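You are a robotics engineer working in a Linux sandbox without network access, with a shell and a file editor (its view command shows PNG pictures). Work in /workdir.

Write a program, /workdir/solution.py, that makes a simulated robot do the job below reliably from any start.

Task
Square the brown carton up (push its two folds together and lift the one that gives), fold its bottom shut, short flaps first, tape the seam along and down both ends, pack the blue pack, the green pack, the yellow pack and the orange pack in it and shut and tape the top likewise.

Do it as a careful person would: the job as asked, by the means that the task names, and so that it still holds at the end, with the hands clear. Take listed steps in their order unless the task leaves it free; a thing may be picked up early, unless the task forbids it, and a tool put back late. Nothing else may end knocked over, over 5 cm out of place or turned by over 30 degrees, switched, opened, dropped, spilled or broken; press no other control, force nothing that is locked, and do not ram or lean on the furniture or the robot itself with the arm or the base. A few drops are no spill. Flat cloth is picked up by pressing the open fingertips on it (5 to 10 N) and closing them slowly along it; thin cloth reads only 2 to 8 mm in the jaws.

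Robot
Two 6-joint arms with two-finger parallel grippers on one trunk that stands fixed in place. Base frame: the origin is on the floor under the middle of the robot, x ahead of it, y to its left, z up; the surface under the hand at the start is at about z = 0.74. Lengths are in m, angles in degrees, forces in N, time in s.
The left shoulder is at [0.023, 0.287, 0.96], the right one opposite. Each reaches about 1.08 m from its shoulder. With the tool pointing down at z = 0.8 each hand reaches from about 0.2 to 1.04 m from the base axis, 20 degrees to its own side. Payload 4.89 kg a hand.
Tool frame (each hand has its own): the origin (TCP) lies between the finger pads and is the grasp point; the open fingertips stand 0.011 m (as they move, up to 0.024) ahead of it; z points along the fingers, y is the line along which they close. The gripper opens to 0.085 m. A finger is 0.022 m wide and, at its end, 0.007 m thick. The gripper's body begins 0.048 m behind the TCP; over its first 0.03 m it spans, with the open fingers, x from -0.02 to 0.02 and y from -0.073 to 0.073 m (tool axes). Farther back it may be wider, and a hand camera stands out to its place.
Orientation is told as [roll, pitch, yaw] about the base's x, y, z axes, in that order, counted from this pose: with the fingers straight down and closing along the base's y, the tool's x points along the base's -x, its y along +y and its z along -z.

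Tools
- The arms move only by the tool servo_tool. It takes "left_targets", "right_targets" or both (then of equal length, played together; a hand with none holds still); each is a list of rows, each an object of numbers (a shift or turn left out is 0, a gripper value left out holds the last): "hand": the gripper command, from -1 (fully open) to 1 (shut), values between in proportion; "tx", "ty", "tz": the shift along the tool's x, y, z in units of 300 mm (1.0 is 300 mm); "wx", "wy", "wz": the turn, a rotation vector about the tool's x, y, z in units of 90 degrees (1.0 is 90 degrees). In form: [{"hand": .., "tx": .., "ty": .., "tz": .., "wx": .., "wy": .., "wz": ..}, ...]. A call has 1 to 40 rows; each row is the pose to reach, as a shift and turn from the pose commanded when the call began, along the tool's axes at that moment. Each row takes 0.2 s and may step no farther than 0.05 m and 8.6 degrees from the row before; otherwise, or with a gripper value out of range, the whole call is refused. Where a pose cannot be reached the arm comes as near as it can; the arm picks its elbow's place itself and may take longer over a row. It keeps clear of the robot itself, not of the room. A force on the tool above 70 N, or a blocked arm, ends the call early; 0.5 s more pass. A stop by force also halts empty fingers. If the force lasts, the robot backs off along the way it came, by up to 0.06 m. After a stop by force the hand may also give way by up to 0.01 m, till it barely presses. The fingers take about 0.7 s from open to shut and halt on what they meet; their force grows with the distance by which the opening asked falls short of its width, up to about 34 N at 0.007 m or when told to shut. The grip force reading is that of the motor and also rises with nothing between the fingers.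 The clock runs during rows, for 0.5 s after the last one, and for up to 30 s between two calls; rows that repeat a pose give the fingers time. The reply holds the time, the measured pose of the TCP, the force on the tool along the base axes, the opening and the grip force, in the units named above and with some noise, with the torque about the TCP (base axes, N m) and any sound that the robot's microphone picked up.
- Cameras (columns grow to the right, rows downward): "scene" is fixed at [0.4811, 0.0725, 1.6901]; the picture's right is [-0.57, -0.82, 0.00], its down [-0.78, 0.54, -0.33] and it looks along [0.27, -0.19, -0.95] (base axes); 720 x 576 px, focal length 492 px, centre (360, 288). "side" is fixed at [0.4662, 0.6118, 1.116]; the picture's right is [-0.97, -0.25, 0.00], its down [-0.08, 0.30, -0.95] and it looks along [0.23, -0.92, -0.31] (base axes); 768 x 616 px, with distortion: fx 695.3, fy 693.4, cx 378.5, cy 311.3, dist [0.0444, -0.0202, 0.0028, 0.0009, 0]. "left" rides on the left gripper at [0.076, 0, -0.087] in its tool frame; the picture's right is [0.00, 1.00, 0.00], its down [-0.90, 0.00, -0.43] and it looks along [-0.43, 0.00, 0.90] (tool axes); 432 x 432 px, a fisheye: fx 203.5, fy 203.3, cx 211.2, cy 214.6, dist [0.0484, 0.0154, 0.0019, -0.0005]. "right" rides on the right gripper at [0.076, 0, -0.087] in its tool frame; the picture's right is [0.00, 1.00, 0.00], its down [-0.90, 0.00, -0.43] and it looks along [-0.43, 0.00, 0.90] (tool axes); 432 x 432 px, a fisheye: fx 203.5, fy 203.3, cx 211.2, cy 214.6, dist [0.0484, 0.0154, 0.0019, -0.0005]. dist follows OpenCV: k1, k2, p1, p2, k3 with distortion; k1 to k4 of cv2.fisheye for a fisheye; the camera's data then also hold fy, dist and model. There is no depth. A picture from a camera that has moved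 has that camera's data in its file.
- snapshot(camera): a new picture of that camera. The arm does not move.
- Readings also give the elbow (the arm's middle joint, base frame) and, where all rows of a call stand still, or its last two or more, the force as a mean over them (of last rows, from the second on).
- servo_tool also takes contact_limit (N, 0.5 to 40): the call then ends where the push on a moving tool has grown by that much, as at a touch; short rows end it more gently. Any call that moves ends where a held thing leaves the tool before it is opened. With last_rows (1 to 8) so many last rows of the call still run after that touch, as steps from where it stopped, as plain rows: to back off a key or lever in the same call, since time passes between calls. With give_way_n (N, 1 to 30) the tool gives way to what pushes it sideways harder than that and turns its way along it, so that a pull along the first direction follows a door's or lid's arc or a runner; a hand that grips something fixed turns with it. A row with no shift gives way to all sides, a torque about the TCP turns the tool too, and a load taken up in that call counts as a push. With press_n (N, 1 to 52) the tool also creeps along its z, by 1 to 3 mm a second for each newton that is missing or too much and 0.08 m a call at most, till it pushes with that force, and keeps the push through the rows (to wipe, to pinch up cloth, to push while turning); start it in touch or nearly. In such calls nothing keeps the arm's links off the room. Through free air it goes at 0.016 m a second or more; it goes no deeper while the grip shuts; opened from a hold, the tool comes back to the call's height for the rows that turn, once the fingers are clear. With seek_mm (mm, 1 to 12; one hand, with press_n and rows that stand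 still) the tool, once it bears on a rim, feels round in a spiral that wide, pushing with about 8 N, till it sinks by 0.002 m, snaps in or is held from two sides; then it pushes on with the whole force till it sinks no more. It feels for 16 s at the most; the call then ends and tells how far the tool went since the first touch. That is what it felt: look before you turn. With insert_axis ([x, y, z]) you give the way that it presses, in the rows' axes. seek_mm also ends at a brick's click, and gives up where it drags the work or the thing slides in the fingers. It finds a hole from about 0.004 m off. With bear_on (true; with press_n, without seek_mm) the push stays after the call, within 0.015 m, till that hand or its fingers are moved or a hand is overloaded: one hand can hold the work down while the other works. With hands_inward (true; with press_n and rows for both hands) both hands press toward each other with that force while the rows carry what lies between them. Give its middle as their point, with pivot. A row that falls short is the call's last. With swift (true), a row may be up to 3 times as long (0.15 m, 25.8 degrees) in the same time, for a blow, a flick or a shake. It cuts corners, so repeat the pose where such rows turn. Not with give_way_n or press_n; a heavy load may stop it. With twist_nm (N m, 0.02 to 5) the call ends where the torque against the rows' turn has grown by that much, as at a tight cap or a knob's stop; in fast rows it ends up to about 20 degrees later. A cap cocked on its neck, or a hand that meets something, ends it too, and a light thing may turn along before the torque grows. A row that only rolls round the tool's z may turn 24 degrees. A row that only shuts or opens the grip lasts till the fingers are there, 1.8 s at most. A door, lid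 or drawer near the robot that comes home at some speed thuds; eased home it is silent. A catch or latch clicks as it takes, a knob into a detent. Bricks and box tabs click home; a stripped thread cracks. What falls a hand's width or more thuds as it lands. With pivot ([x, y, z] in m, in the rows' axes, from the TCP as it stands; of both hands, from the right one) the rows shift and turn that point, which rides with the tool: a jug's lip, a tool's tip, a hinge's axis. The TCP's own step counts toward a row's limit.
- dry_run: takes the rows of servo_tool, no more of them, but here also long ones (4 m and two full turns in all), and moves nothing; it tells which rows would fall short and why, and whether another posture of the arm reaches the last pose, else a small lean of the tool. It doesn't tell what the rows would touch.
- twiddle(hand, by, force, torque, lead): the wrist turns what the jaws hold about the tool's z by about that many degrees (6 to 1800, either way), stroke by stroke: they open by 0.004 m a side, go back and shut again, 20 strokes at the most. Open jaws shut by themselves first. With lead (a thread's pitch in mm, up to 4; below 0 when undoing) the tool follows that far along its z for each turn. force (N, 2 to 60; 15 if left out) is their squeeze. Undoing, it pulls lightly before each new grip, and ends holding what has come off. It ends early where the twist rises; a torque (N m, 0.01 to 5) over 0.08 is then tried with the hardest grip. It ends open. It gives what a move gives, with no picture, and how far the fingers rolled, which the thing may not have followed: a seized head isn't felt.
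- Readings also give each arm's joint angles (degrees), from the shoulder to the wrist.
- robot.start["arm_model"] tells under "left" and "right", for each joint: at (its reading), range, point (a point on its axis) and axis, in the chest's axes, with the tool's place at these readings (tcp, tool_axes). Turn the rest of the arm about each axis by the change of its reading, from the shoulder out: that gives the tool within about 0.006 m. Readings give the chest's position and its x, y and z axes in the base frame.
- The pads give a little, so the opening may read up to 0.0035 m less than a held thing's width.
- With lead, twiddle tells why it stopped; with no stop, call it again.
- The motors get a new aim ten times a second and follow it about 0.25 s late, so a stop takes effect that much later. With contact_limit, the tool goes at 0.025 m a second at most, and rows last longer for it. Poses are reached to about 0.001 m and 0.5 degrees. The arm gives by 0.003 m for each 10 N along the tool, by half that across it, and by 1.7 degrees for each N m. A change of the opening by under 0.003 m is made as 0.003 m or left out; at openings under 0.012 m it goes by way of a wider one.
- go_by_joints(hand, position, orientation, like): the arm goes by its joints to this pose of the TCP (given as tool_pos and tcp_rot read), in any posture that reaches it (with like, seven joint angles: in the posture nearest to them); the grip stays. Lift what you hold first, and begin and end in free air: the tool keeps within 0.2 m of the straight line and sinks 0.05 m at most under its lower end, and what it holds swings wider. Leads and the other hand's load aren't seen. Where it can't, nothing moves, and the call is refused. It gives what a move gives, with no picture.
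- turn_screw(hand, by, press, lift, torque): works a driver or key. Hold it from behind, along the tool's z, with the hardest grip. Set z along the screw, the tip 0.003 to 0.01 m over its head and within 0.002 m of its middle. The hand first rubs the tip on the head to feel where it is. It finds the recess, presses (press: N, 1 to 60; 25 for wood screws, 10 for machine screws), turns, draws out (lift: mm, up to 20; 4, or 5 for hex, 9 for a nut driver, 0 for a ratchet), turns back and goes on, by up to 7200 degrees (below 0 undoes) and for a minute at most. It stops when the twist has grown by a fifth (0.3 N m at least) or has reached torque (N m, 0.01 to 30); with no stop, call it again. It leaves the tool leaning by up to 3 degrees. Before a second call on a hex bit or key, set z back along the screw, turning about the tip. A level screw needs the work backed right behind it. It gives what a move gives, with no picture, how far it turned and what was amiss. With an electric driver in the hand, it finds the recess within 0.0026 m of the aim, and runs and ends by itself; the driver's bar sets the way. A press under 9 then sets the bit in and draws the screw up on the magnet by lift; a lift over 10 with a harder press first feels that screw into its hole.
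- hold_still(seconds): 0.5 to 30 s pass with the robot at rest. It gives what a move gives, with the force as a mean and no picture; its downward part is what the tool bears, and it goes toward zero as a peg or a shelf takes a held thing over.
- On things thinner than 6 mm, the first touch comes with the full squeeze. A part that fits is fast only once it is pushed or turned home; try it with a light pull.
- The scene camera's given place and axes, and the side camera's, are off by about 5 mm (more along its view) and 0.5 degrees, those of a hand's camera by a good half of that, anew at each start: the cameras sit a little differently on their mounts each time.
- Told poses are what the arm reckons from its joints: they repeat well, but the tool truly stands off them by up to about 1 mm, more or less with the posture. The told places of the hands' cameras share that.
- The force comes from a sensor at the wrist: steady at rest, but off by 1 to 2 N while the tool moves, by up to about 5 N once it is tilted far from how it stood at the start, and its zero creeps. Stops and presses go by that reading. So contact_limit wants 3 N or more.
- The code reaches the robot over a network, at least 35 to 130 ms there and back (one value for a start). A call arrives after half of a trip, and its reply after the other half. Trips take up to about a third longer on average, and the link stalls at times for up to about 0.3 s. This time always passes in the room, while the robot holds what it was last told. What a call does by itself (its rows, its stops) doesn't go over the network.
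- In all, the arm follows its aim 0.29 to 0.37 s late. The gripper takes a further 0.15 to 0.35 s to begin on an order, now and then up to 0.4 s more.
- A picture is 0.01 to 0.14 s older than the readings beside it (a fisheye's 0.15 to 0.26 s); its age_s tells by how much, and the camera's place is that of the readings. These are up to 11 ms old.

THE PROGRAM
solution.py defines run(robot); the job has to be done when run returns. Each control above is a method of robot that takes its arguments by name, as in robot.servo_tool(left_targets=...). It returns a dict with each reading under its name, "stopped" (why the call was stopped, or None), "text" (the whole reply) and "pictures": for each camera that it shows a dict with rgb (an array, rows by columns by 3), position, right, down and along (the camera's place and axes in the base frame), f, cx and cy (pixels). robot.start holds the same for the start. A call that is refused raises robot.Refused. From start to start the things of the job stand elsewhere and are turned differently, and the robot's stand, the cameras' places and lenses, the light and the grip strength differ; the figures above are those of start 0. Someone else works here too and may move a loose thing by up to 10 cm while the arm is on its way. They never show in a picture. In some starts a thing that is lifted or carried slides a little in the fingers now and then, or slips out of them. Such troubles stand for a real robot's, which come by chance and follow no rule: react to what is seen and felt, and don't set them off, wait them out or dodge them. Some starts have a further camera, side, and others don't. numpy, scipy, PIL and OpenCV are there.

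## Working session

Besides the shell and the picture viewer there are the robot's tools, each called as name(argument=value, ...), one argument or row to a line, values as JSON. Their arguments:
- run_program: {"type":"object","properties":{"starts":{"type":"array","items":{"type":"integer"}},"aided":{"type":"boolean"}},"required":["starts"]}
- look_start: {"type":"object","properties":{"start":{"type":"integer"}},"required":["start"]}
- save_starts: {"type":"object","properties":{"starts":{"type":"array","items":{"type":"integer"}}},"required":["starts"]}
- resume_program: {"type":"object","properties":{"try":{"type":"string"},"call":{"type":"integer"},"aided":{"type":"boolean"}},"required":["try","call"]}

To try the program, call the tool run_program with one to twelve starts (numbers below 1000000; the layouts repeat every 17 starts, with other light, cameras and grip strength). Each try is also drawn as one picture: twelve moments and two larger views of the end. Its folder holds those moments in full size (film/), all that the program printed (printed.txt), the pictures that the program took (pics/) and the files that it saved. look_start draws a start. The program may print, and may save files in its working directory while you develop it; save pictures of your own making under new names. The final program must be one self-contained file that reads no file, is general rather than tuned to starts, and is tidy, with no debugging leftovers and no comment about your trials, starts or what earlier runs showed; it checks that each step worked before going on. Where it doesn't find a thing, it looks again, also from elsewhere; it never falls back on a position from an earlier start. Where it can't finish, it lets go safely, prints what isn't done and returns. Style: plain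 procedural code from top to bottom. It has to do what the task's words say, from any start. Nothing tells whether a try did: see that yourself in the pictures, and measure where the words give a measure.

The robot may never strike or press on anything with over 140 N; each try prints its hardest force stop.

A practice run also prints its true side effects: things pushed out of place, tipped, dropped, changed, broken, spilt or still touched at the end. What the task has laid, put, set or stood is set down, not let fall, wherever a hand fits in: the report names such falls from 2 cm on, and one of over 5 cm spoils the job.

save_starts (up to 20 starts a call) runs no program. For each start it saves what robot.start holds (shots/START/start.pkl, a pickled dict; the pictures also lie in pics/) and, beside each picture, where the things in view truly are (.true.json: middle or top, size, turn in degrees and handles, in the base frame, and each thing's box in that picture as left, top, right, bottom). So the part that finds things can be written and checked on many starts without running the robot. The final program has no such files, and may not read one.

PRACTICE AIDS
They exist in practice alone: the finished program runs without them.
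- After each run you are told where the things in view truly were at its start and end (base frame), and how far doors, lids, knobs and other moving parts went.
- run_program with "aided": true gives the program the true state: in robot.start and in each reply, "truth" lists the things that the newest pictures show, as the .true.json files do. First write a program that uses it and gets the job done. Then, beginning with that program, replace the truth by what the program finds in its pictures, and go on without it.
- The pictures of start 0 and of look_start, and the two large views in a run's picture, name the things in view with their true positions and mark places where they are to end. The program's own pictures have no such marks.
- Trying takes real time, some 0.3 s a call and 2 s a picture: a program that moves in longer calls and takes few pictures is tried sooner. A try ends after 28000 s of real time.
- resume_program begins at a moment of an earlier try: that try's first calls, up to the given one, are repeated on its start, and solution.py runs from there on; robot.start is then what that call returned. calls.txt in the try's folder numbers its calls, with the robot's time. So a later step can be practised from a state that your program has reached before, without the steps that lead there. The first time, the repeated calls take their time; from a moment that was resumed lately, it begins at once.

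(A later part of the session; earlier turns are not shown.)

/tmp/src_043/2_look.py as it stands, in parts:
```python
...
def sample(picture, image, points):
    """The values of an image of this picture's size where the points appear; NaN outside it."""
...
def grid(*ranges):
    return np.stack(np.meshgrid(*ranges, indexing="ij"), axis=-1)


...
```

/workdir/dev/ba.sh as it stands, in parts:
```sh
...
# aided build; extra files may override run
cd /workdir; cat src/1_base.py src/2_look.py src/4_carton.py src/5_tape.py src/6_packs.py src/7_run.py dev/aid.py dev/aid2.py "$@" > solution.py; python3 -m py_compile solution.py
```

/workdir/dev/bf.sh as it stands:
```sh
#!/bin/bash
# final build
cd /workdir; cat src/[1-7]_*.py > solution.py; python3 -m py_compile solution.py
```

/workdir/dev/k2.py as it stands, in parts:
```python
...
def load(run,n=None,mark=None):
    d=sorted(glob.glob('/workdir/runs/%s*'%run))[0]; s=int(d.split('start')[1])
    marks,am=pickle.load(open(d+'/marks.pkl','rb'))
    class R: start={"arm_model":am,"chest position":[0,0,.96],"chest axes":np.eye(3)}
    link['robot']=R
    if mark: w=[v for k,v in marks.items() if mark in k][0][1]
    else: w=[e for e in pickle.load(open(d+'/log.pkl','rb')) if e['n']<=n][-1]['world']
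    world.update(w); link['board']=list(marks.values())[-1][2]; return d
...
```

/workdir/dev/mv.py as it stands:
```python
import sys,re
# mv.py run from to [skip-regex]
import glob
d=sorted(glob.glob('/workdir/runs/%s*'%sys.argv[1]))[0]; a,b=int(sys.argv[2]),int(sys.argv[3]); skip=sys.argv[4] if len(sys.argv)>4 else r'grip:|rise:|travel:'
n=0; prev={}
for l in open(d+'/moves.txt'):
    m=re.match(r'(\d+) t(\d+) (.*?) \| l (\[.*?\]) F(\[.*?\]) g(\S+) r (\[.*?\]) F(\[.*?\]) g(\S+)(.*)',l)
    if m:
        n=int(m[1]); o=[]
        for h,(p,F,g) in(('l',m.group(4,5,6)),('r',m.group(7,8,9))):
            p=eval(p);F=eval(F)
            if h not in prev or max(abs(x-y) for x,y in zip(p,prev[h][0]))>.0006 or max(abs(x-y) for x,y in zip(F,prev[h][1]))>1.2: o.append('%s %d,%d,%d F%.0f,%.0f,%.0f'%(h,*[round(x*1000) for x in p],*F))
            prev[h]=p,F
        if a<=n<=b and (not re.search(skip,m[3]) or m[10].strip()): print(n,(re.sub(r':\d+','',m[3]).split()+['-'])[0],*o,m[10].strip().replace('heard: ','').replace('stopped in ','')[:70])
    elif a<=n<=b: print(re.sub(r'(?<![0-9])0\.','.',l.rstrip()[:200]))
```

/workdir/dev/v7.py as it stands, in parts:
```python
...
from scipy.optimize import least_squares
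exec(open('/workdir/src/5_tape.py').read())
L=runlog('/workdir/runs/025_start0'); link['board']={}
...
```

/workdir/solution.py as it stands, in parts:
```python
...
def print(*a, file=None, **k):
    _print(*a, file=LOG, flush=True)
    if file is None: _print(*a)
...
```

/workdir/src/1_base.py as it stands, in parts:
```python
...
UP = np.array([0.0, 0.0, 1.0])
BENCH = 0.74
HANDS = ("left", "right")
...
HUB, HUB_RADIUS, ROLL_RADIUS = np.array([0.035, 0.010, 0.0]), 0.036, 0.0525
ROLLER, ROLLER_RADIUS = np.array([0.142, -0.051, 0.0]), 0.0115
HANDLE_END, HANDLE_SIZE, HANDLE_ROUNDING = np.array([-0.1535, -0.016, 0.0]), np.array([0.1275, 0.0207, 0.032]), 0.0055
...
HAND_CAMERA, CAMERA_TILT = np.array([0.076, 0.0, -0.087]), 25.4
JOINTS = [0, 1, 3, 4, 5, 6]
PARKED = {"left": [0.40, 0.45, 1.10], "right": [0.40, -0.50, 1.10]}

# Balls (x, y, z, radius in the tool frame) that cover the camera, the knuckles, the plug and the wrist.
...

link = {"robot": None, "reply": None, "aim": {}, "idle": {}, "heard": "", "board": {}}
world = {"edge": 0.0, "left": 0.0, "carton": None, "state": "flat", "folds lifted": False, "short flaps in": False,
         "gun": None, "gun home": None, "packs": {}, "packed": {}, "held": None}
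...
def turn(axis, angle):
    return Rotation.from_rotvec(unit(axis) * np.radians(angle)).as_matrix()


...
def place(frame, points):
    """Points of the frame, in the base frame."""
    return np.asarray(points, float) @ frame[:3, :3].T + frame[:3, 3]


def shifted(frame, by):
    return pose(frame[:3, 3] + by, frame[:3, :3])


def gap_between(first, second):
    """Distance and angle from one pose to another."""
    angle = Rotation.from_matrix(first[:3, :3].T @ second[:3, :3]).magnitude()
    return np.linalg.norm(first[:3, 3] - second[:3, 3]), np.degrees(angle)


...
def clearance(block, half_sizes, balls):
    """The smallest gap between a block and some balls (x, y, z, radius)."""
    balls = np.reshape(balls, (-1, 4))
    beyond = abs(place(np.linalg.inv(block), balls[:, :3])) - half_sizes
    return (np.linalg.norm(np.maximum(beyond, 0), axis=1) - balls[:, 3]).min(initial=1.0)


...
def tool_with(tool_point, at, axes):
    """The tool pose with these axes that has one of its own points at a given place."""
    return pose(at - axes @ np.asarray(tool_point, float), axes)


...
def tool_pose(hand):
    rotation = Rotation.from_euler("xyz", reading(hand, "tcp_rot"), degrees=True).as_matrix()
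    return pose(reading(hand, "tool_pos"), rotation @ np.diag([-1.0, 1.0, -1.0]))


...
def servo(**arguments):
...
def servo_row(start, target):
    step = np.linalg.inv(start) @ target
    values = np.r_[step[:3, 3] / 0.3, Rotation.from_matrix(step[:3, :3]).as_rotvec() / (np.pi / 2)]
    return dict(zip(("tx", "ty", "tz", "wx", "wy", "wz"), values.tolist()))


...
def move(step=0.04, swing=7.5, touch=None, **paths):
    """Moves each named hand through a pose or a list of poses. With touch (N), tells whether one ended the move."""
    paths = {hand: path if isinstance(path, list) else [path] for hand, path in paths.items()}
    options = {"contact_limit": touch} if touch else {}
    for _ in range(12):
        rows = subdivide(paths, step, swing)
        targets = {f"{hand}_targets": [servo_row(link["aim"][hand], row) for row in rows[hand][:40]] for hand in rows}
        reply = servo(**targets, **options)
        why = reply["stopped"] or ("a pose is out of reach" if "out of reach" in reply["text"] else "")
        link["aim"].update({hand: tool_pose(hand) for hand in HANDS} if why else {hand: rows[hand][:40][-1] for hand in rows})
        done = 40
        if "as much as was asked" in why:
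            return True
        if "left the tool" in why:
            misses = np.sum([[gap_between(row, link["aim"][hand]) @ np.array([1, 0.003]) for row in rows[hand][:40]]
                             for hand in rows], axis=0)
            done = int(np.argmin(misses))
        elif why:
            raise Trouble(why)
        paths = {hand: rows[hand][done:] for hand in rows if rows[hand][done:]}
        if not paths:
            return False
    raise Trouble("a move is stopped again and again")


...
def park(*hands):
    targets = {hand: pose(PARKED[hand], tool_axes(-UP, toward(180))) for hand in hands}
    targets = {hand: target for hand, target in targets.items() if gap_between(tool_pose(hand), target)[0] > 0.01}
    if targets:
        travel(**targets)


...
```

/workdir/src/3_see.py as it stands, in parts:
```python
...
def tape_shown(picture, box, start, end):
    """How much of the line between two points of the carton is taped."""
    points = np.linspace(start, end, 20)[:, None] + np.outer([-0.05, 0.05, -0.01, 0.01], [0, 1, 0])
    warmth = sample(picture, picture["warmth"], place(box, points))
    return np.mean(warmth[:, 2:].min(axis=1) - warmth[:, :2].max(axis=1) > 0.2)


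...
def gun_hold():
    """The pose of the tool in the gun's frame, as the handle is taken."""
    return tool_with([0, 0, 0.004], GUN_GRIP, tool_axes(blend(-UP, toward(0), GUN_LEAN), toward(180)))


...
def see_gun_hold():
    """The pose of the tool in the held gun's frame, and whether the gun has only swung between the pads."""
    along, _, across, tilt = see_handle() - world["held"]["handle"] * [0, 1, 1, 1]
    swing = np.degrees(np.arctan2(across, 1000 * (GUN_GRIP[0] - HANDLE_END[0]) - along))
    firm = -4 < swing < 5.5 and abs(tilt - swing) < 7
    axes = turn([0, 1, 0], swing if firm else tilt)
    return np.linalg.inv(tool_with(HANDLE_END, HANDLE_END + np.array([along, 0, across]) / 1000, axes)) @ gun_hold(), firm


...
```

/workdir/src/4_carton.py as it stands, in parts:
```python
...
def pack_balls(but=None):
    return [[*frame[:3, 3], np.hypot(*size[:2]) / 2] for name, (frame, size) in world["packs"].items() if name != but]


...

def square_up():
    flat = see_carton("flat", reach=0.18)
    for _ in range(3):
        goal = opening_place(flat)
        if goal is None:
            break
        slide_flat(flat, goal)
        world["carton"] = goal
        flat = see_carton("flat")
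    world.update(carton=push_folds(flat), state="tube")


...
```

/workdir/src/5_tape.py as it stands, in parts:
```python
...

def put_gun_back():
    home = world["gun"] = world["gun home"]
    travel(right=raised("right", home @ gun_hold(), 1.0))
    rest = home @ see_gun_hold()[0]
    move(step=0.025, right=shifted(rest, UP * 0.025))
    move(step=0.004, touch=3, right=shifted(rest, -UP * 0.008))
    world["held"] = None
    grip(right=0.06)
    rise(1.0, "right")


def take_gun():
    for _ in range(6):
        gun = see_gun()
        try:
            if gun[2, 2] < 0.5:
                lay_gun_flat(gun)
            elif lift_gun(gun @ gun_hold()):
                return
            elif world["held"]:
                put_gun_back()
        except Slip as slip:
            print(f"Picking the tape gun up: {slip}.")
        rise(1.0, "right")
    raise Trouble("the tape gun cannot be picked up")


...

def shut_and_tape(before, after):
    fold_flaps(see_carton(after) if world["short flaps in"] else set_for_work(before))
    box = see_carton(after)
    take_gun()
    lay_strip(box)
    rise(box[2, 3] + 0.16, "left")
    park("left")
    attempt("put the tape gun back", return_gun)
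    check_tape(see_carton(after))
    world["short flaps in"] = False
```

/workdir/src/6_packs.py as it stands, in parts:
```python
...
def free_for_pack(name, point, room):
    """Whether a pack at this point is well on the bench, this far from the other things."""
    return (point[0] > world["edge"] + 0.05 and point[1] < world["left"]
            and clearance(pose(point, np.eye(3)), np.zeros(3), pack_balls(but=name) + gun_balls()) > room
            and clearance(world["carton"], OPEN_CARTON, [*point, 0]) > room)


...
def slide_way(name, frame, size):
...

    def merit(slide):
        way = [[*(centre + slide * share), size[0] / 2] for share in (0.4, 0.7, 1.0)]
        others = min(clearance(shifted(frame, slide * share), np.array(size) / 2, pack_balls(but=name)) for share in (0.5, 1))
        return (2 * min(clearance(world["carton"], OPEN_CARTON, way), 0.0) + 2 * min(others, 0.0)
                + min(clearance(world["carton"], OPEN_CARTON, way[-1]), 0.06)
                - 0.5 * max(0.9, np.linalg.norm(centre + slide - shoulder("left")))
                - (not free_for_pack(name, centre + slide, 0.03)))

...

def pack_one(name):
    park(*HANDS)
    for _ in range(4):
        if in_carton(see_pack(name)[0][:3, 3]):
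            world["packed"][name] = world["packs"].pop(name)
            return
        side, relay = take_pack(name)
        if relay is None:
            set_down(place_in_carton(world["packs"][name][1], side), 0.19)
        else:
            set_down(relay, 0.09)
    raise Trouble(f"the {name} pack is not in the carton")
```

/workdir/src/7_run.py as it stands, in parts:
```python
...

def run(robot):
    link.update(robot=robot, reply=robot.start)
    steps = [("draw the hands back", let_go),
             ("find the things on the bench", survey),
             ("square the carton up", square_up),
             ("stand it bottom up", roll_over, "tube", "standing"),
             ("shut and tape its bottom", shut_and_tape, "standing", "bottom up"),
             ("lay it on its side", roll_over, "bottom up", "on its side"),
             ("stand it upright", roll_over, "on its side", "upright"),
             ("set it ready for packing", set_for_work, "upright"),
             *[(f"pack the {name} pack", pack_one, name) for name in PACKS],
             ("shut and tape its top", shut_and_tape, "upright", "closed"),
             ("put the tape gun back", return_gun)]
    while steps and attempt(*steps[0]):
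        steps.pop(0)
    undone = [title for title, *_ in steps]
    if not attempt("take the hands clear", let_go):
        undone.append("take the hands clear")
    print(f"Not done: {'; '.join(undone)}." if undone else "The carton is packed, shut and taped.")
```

```bash
cd /workdir && python3 - <<'E'
import glob,pickle,cv2,numpy as np
open('/workdir/dev/ends.py','w').write('''"""ends.py RUNPREFIX : the four tape-check pictures of each start, one row a start -> /tmp/a.png"""
import sys,glob,pickle,cv2,numpy as np
rows=[]
for d in sorted(sum((glob.glob('/workdir/runs/%s*'%a) for a in sys.argv[1:]),[])):
    L=pickle.load(open(d+'/log.pkl','rb')); P=[f for f in sorted(glob.glob(d+'/pics/*.png')) if not f.split('/')[-1].startswith('000')]
    P.sort(key=lambda f:int(f.split('/')[-1].split('_')[0]))
    F=[f for e,f in zip(L,P) if 'check_tape' in e['where']][-4:]
    ims=[cv2.imread(f)[70:330,70:370] for f in F]+[np.zeros((260,300,3),np.uint8)]*(4-len(F))
    r=np.hstack(ims).copy(); cv2.putText(r,d.split('/')[-1],(4,16),0,.55,(0,255,0),2); rows.append(r)
cv2.imwrite('/tmp/a.png',np.vstack(rows))
''')
E
python3 dev/ends.py 046; python3 dev/mv.py 046_start24 300 400 'grip:|bear|travel|rise' | grep -A14 -m1 "slide_pack" | cut -c1-170; python3 dev/mv.py 046_start33 0 460 'grip:|bear|travel|rise' | grep -B7 -A3 "come down on\|slipped" | cut -c1-170
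```

```text
350 slide_pack l 986,7,808 F-0,1,1 
351 slide_pack l 986,7,794 F-0,1,3 
353 slide_pack l 892,62,794 F2,-1,4 
354 slide_pack l 825,101,942 F0,0,0 
   >> 358 carton upright .84 [ .813  -.1762] -46.0 | moved .7 .0 h-.4 | err -1.3 -2.1 h-.2  {'frontT': 1.1, 'right wall': 87.5, 'frontB': 90.0, 'rightB': 89.7, 'backB': 9
   >> 361 orange .82 [.9138 .051  .754 ]  -3.2 1.0 h.7 ([.917, .05, .754], 0)
365 come_down l 912,49,859 F0,0,1 
   >> 366 orange .90 [.9164 .0543 .754 ]  -.6 4.3 h.2 ([.917, .05, .754], 0)
367 take_pack l 916,52,809 F-0,0,1 
368 take_pack l 916,52,769 F0,0,1 
370 take_pack l 915,52,849 F-0,-0,-0 
373 set_down l 759,30,799 F-0,0,0 
374 set_down l 759,29,769 F0,0,1 row 10 (left hand): the force on the tool changed by as much as was as
376 set_down l 758,30,858 F-0,0,-0 
   >> 380 orange .88 [.7572 .0264 .754 ]  -1.8 -.6 h.2 ([.759, .027, .754], 0)
209 come_down r 665,64,857 F-1,0,0 
   >> 210 blue .95 [.6623 .068  .757 ]  -2.7 3.0 h-.7 ([.665, .065, .757], 0)
   >> 210 green .94 [.7956 .1105 .755 ]  .6 3.5 h-.5 ([.795, .107, .755], 0)
   >> 210 yellow .00   False ([.938, .098, .753], 0)
   >> 210 orange .00   False ([.743, .206, .754], 0)
211 take_pack r 660,68,808 F-1,0,0 
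212 take_pack r 660,68,784 F-1,0,0 row 7 (right hand): the force on the tool changed by as much as was as
Trying to pack the blue pack: the fingers have come down on the blue pack.
213 withdraw r 662,72,818 F-0,0,-1 
214 withdraw r 662,73,1049 F-1,0,-0 
   >> 217 blue .90 [.7218 .0181 .757 ]  .8 .1 h-.2 ([.721, .018, .757], 0)
--
352 fold_flaps l 641,-102,865 F2,-0,4 
   >> 360 carton closed .64 [ .7134 -.1677] -45.4 | moved 3.7 4.5 h.4 | err -.4 -1.8 h-.0  {'leftT': 90.0, 'backT': 90.3, 'frontT': 90.3, 'leftB': 89.7, 'backB': 90.0, 'f
   >> 362 gun (array([ .9   , -.5074]), -1)
365 come_down r 836,-524,832 F0,0,-1 
366 close_on_handle r 836,-524,772 F1,0,-1 
   >> 368 handle [-2.  -2.   3.5  .9] (array([1.2, .6, .2]), 0) roller [510. -38. -22.]
369 lift_gun r 836,-524,801 F1,0,-4 
Picking the tape gun up: the tape gun has slipped out of the fingers.
   >> 372 gun (array([ .8864, -.5236]), 7)
375 come_down r 824,-547,832 F1,-0,-1 
376 close_on_handle r 824,-547,772 F0,0,-0 
```

View /tmp/a.png

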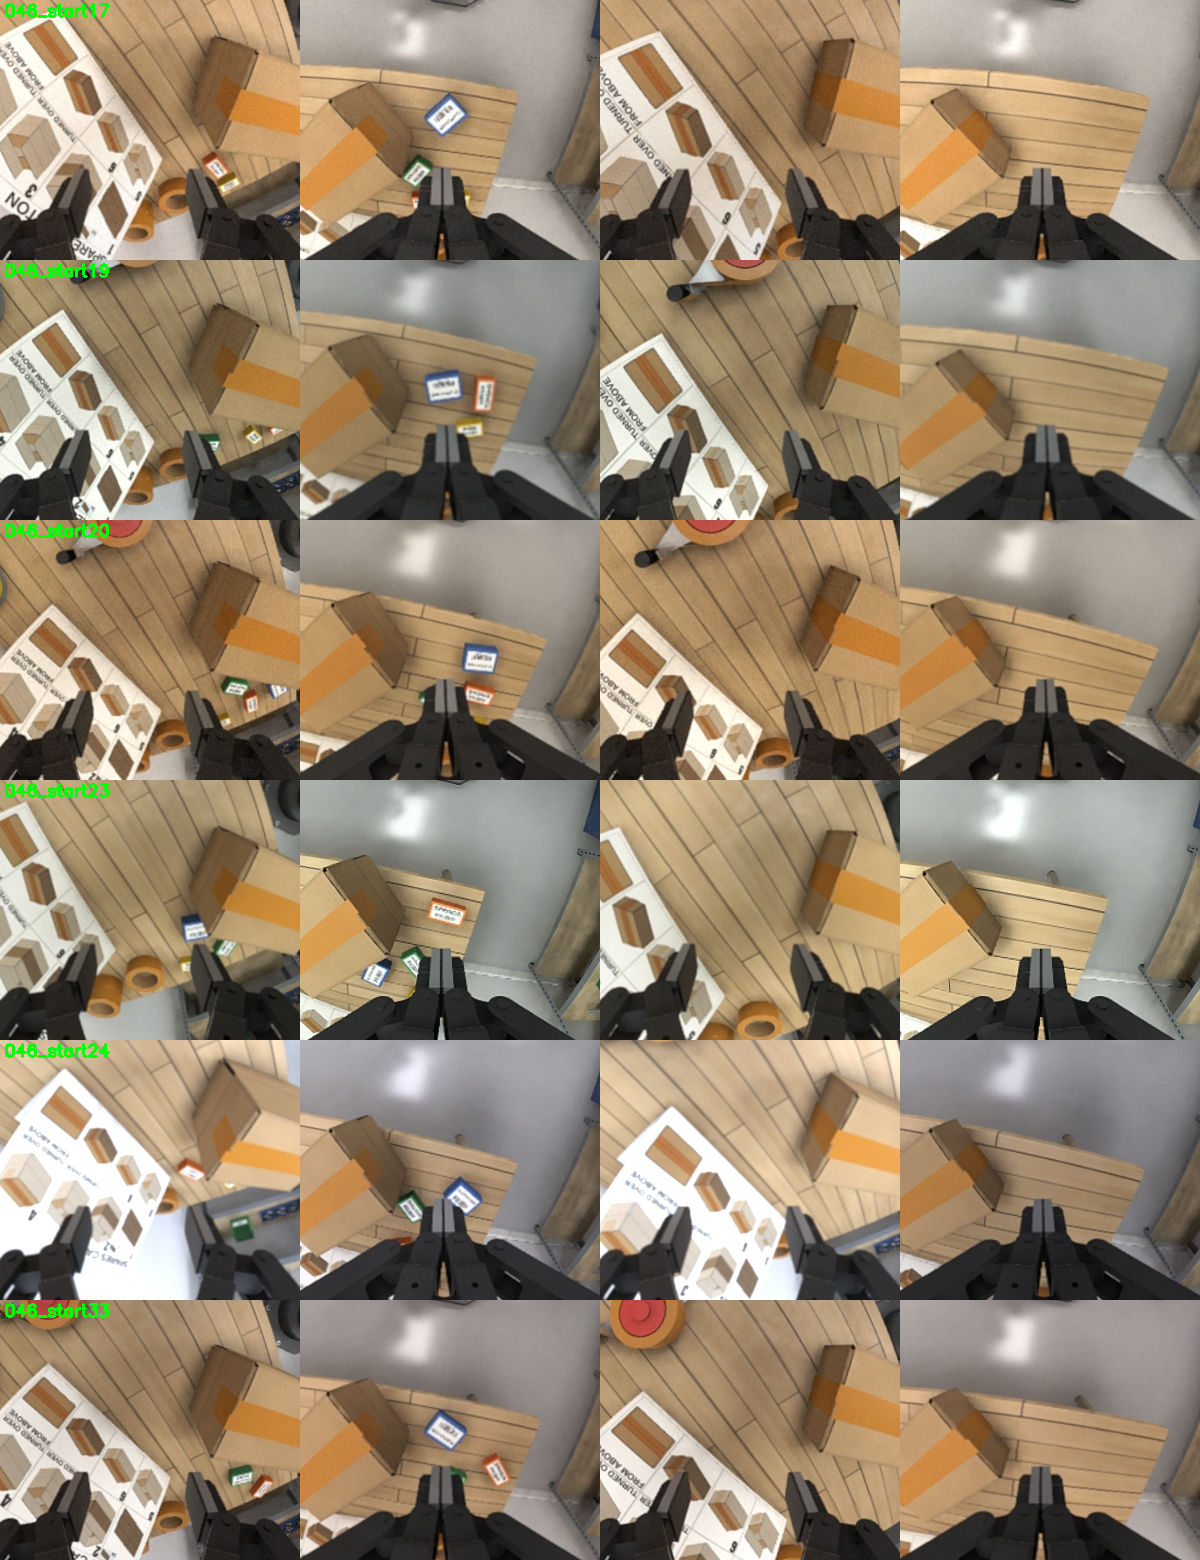

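```bash
cd /workdir && python3 - <<'E'
p='/workdir/src/5_tape.py'; s=open(p).read(); i=s.index('def shut_and_tape'); blk=s[i:]; open(p,'w').write(s[:i])
p='/workdir/src/7_run.py'; s=open(p).read(); s=s.replace('def run(robot):',blk.rstrip()+'\n\n\ndef run(robot):'); open(p,'w').write(s)
E
dev/bf.sh; awk 'length>120{print FILENAME":"FNR": "$0}' src/*.py; python3 - <<'E'
import re,ast
s=open('/workdir/solution.py').read(); t=ast.parse(s)
names=[n.name for n in t.body if isinstance(n,(ast.FunctionDef,ast.ClassDef))]+[x.id for n in t.body if isinstance(n,ast.Assign) for tg in n.targets for x in ast.walk(tg) if isinstance(x,ast.Name)]
print('unused',[n for n in names if len(re.findall(r'\b%s\b'%n,s))<2], 'dups',[n for n in set(names) if names.count(n)>1])
print('no doc',[n.name for n in t.body if isinstance(n,ast.FunctionDef) and not ast.get_docstring(n)])
E
python3 -m pyflakes solution.py 2>&1 | head; python3 - <<'E'
import glob,pickle,cv2,numpy as np
ims=[]
for d in ('046_start17','046_start20'):
    d='/workdir/runs/'+d; L=pickle.load(open(d+'/log.pkl','rb')); P=[f for f in glob.glob(d+'/pics/*.png') if not f.split('/')[-1].startswith('000')]
    P.sort(key=lambda f:int(f.split('/')[-1].split('_')[0])); F=[f for e,f in zip(L,P) if 'check_tape' in e['where']][-4:]
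    ims.append(np.hstack([cv2.resize(cv2.imread(f)[130:240,(250 if 'right' in f else 90):(350 if 'right' in f else 190)],None,fx=3,fy=3,interpolation=cv2.INTER_CUBIC) for f in F]))
cv2.imwrite('/tmp/a.png',np.vstack(ims))
E
```

```text
src/1_base.py:282:         link["aim"].update({hand: tool_pose(hand) for hand in HANDS} if why else {hand: rows[hand][:40][-1] for hand in rows})
src/2_look.py:44:         seen = np.column_stack([sample(picture, cv2.blur(layer, (5, 5)), points) for layer in (*cv2.split(tint), light)])
src/2_look.py:109:     steps = np.array([sample(picture, layer, points - normals[:, None]) - sample(picture, layer, points + normals[:, None])
src/2_look.py:130:     pixel = np.linalg.norm([*guess[:2, 3], BENCH + block[1] + block[0][2, 2]] - np.asarray(picture["position"])) / picture["f"]
src/3_see.py:78:         shown = tape_shown(picture, box, end * [0, 0, 1], end), tape_shown(picture, box, corner - UP * 0.008, corner - UP * 0.03)
src/3_see.py:155:         beyond = abs(place(np.linalg.inv(handle), sights) - HANDLE_SIZE * [0.5, 0, 0]) - HANDLE_SIZE / 2 + HANDLE_ROUNDING
src/3_see.py:168:     return np.linalg.inv(tool_with(HANDLE_END, HANDLE_END + np.array([along, 0, across]) / 1000, axes)) @ gun_hold(), firm
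src/6_packs.py:56:     spots = grid(world["edge"] + np.arange(0.06, 0.22, 0.05), np.arange(-0.45, 0.25, 0.03), [frame[2, 3]]).reshape(-1, 3)
src/6_packs.py:77:         others = min(clearance(shifted(frame, slide * share), np.array(size) / 2, pack_balls(but=name)) for share in (0.5, 1))
unused ['run', 'ROLLER_RADIUS'] dups []
no doc ['unit', 'toward', 'turn', 'pose', 'level_pose', 'heading_of', 'shifted', 'between', 'tool_axes', 'reading', 'tool_pose', 'shoulder', 'grips', 'servo', 'servo_row', 'grip', 'rise', 'park', 'tare', 'grid', 'coloured', 'snapshot', 'mean_step', 'centre_and_area', 'see_gun', 'in_carton', 'filled', 'pack_balls', 'gun_balls', 'square_up', 'put_gun_back', 'take_gun', 'pack_one', 'shut_and_tape', 'run']
python3.13: No module named pyflakes
```

View /tmp/a.png

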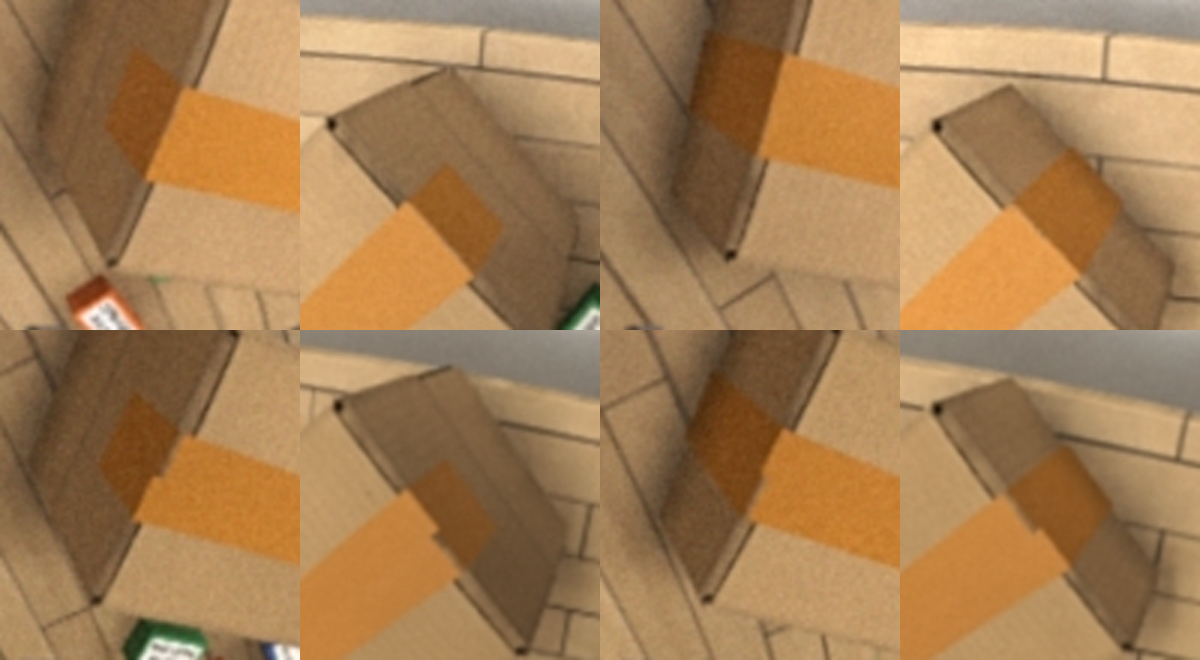

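```bash
cd /workdir && python3 - <<'E'
import glob,pickle
for d in sorted(glob.glob('/workdir/runs/046*')+glob.glob('/workdir/runs/042*')):
    L=pickle.load(open(d+'/log.pkl','rb')); o=[]
    for e in L:
        w=[90+(t['now']-90)*(-1 if 'back' in n else 1) for n,t in e['truth'].items() if n.endswith('wall') and 'now' in t]
        if w and w[0]>20:
            k=e['world']['state'][:4]+('*' if e['world']['short flaps in'] else '')
            if not o or o[-1]!=(k,round(w[0],1)): o.append((k,round(w[0],1)))
    print(d[-11:],' '.join('%s:%.1f'%x for x in o[:7]))
E
```

```text
/042_start1 flat:78.3 tube:78.3 tube:89.7 stan:89.7 stan:89.0 stan*:87.9 bott*:87.9
042_start11 flat:33.9 tube:33.9
042_start12 flat:78.4 tube:78.4 tube:90.2 stan:90.2 stan*:88.4 bott*:88.4 bott*:88.3
/042_start4 flat:78.1 tube:78.1 tube:90.0 stan:90.0 stan:87.5 stan*:87.4 bott*:87.4
/042_start5 flat:78.3 tube:78.3 tube:89.1 stan:89.1 stan*:87.9 bott*:87.9 bott*:87.8
/042_start8 flat:78.3 tube:78.3 tube:88.7 stan:88.7 stan:87.9 stan*:87.4 bott*:87.4
046_start17 tube:78.3 tube:89.0 stan:89.0 stan*:87.5 bott*:87.5 bott*:87.4 bott*:89.6
046_start19 tube:77.9 tube:89.6 stan:89.6 stan*:87.8 bott*:87.8 bott*:87.7 bott*:87.6
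046_start20 tube:78.1 tube:88.1 stan:88.1 stan*:87.8 bott*:87.8 bott*:87.7 bott:87.7
046_start23 tube:77.7 tube:89.7 stan:89.7 stan*:87.9 bott*:87.8 bott*:87.7 bott:87.7
046_start24 tube:77.4 tube:90.1 stan:90.1 stan:87.9 stan*:87.5 bott*:87.4 bott:87.4
046_start33 tube:77.8 tube:89.4 stan:89.4 stan*:88.1 bott*:88.1 bott*:88.0 bott:88.0
```

```bash
cd /workdir && python3 - <<'E'
def sub(f,a,b):
    p='/workdir/src/'+f; s=open(p).read(); assert s.count(a)==1,(f,a,s.count(a)); open(p,'w').write(s.replace(a,b))
sub('1_base.py','ROLLER, ROLLER_RADIUS = np.array([0.142, -0.051, 0.0]), 0.0115','ROLLER = np.array([0.142, -0.051, 0.0])')
sub('1_base.py','''        targets = {f"{hand}_targets": [servo_row(link["aim"][hand], row) for row in rows[hand][:40]] for hand in rows}
        reply = servo(**targets, **options)
        why = reply["stopped"] or ("a pose is out of reach" if "out of reach" in reply["text"] else "")
        link["aim"].update({hand: tool_pose(hand) for hand in HANDS} if why else {hand: rows[hand][:40][-1] for hand in rows})
        done = 40
        if "as much as was asked" in why:
            return True
        if "left the tool" in why:
            misses = np.sum([[gap_between(row, link["aim"][hand]) @ np.array([1, 0.003]) for row in rows[hand][:40]]
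                             for hand in rows], axis=0)
''','''        sent = {hand: rows[hand][:MOST_ROWS] for hand in rows}
        reply = servo(**{f"{hand}_targets": [servo_row(link["aim"][hand], row) for row in sent[hand]] for hand in sent},
                      **options)
        why = reply["stopped"] or ("a pose is out of reach" if "out of reach" in reply["text"] else "")
        link["aim"].update({hand: tool_pose(hand) for hand in HANDS} if why else {hand: sent[hand][-1] for hand in sent})
        done = MOST_ROWS
        if "as much as was asked" in why:
            return True
        if "left the tool" in why:  # open fingers have only come off the carton: go on from the nearest row
            misses = np.sum([[gap_between(row, link["aim"][hand]) @ np.array([1, 0.003]) for row in sent[hand]]
                             for hand in sent], axis=0)
''')
sub('1_base.py','''JOINTS = [0, 1, 3, 4, 5, 6]
''','''JOINTS = [0, 1, 3, 4, 5, 6]
MOST_ROWS = 40
''')
sub('1_base.py','''link = {"robot": None,''','''# The robot, its last reply, the hands' commanded poses and idle forces, sounds, and each camera's tint of the board.
link = {"robot": None,''')
sub('1_base.py','''world = {"edge": 0.0,''','''
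# What is known of the things: the bench's front edge, how far left it is known to go, and where everything lies.
world = {"edge": 0.0,''')
sub('2_look.py','''        seen = np.column_stack([sample(picture, cv2.blur(layer, (5, 5)), points) for layer in (*cv2.split(tint), light)])
''','''        layers = [cv2.blur(layer, (5, 5)) for layer in (*cv2.split(tint), light)]
        seen = np.column_stack([sample(picture, layer, points) for layer in layers])
''')
sub('2_look.py','''    steps = np.array([sample(picture, layer, points - normals[:, None]) - sample(picture, layer, points + normals[:, None])
                      for layer in layers])
''','''    inside, outside = points - normals[:, None], points + normals[:, None]
    steps = np.array([sample(picture, layer, inside) - sample(picture, layer, outside) for layer in layers])
''')
sub('2_look.py','''    pixel = np.linalg.norm([*guess[:2, 3], BENCH + block[1] + block[0][2, 2]] - np.asarray(picture["position"])) / picture["f"]
''','''    top = np.array([*guess[:2, 3], BENCH + block[1] + block[0][2, 2]])
    pixel = np.linalg.norm(top - picture["position"]) / picture["f"]
''')
sub('3_see.py','''        shown = tape_shown(picture, box, end * [0, 0, 1], end), tape_shown(picture, box, corner - UP * 0.008, corner - UP * 0.03)
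        park(hand)
        if min(shown) < 0.7:
''','''        lines = (end * [0, 0, 1], end), (corner - UP * 0.008, corner - UP * 0.03)
        park(hand)
        if min(tape_shown(picture, box, *line) for line in lines) < 0.7:
''')
sub('3_see.py','''        beyond = abs(place(np.linalg.inv(handle), sights) - HANDLE_SIZE * [0.5, 0, 0]) - HANDLE_SIZE / 2 + HANDLE_ROUNDING
''','''        from_middle = place(np.linalg.inv(handle), sights) - HANDLE_SIZE * [0.5, 0, 0]
        beyond = abs(from_middle) - HANDLE_SIZE / 2 + HANDLE_ROUNDING
''')
sub('3_see.py','''    axes = turn([0, 1, 0], swing if firm else tilt)
    return np.linalg.inv(tool_with(HANDLE_END, HANDLE_END + np.array([along, 0, across]) / 1000, axes)) @ gun_hold(), firm
''','''    end, axes = HANDLE_END + np.array([along, 0, across]) / 1000, turn([0, 1, 0], swing if firm else tilt)
    return np.linalg.inv(tool_with(HANDLE_END, end, axes)) @ gun_hold(), firm
''')
sub('6_packs.py','''    spots = grid(world["edge"] + np.arange(0.06, 0.22, 0.05), np.arange(-0.45, 0.25, 0.03), [frame[2, 3]]).reshape(-1, 3)
    spots = sorted((spot for spot in spots if free_for_pack(name, spot, 0.075)),
''','''    spots = grid(world["edge"] + np.arange(0.06, 0.22, 0.05), np.arange(-0.45, 0.25, 0.03), [frame[2, 3]])
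    spots = sorted((spot for spot in spots.reshape(-1, 3) if free_for_pack(name, spot, 0.075)),
''')
sub('6_packs.py','''        others = min(clearance(shifted(frame, slide * share), np.array(size) / 2, pack_balls(but=name)) for share in (0.5, 1))
''','''        others = min(clearance(shifted(frame, slide * share), np.array(size) / 2, pack_balls(but=name))
                     for share in (0.5, 1.0))
''')
sub('6_packs.py','''    def merit(slide):
''','''    def merit(slide):
        """Rates a slide: clear of the other things, ending away from the carton and within the left arm's reach."""
''')
sub('5_tape.py','''def put_gun_back():
''','''def put_gun_back():
    """Lowers the held gun onto the place that it was taken from."""
''')
sub('5_tape.py','''def take_gun():
''','''def take_gun():
    """Picks the gun up, again and again till it sits well in the fingers."""
''')
sub('6_packs.py','''def pack_one(name):
''','''def pack_one(name):
    """Moves a pack till it is seen in the carton."""
''')
sub('7_run.py','''def shut_and_tape(before, after):
''','''def shut_and_tape(before, after):
    """Folds the upper flaps and tapes them; before and after are the carton's states."""
''')
sub('4_carton.py','''def square_up():
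''','''def square_up():
    """Slides the flat carton to where the hands have room, and opens it into a tube."""
''')
E
awk 'length>120{print FILENAME":"FNR": "$0}' src/*.py; dev/bv.sh
```

```text
src/1_base.py:287:         link["aim"].update({hand: tool_pose(hand) for hand in HANDS} if why else {hand: sent[hand][-1] for hand in sent})
```

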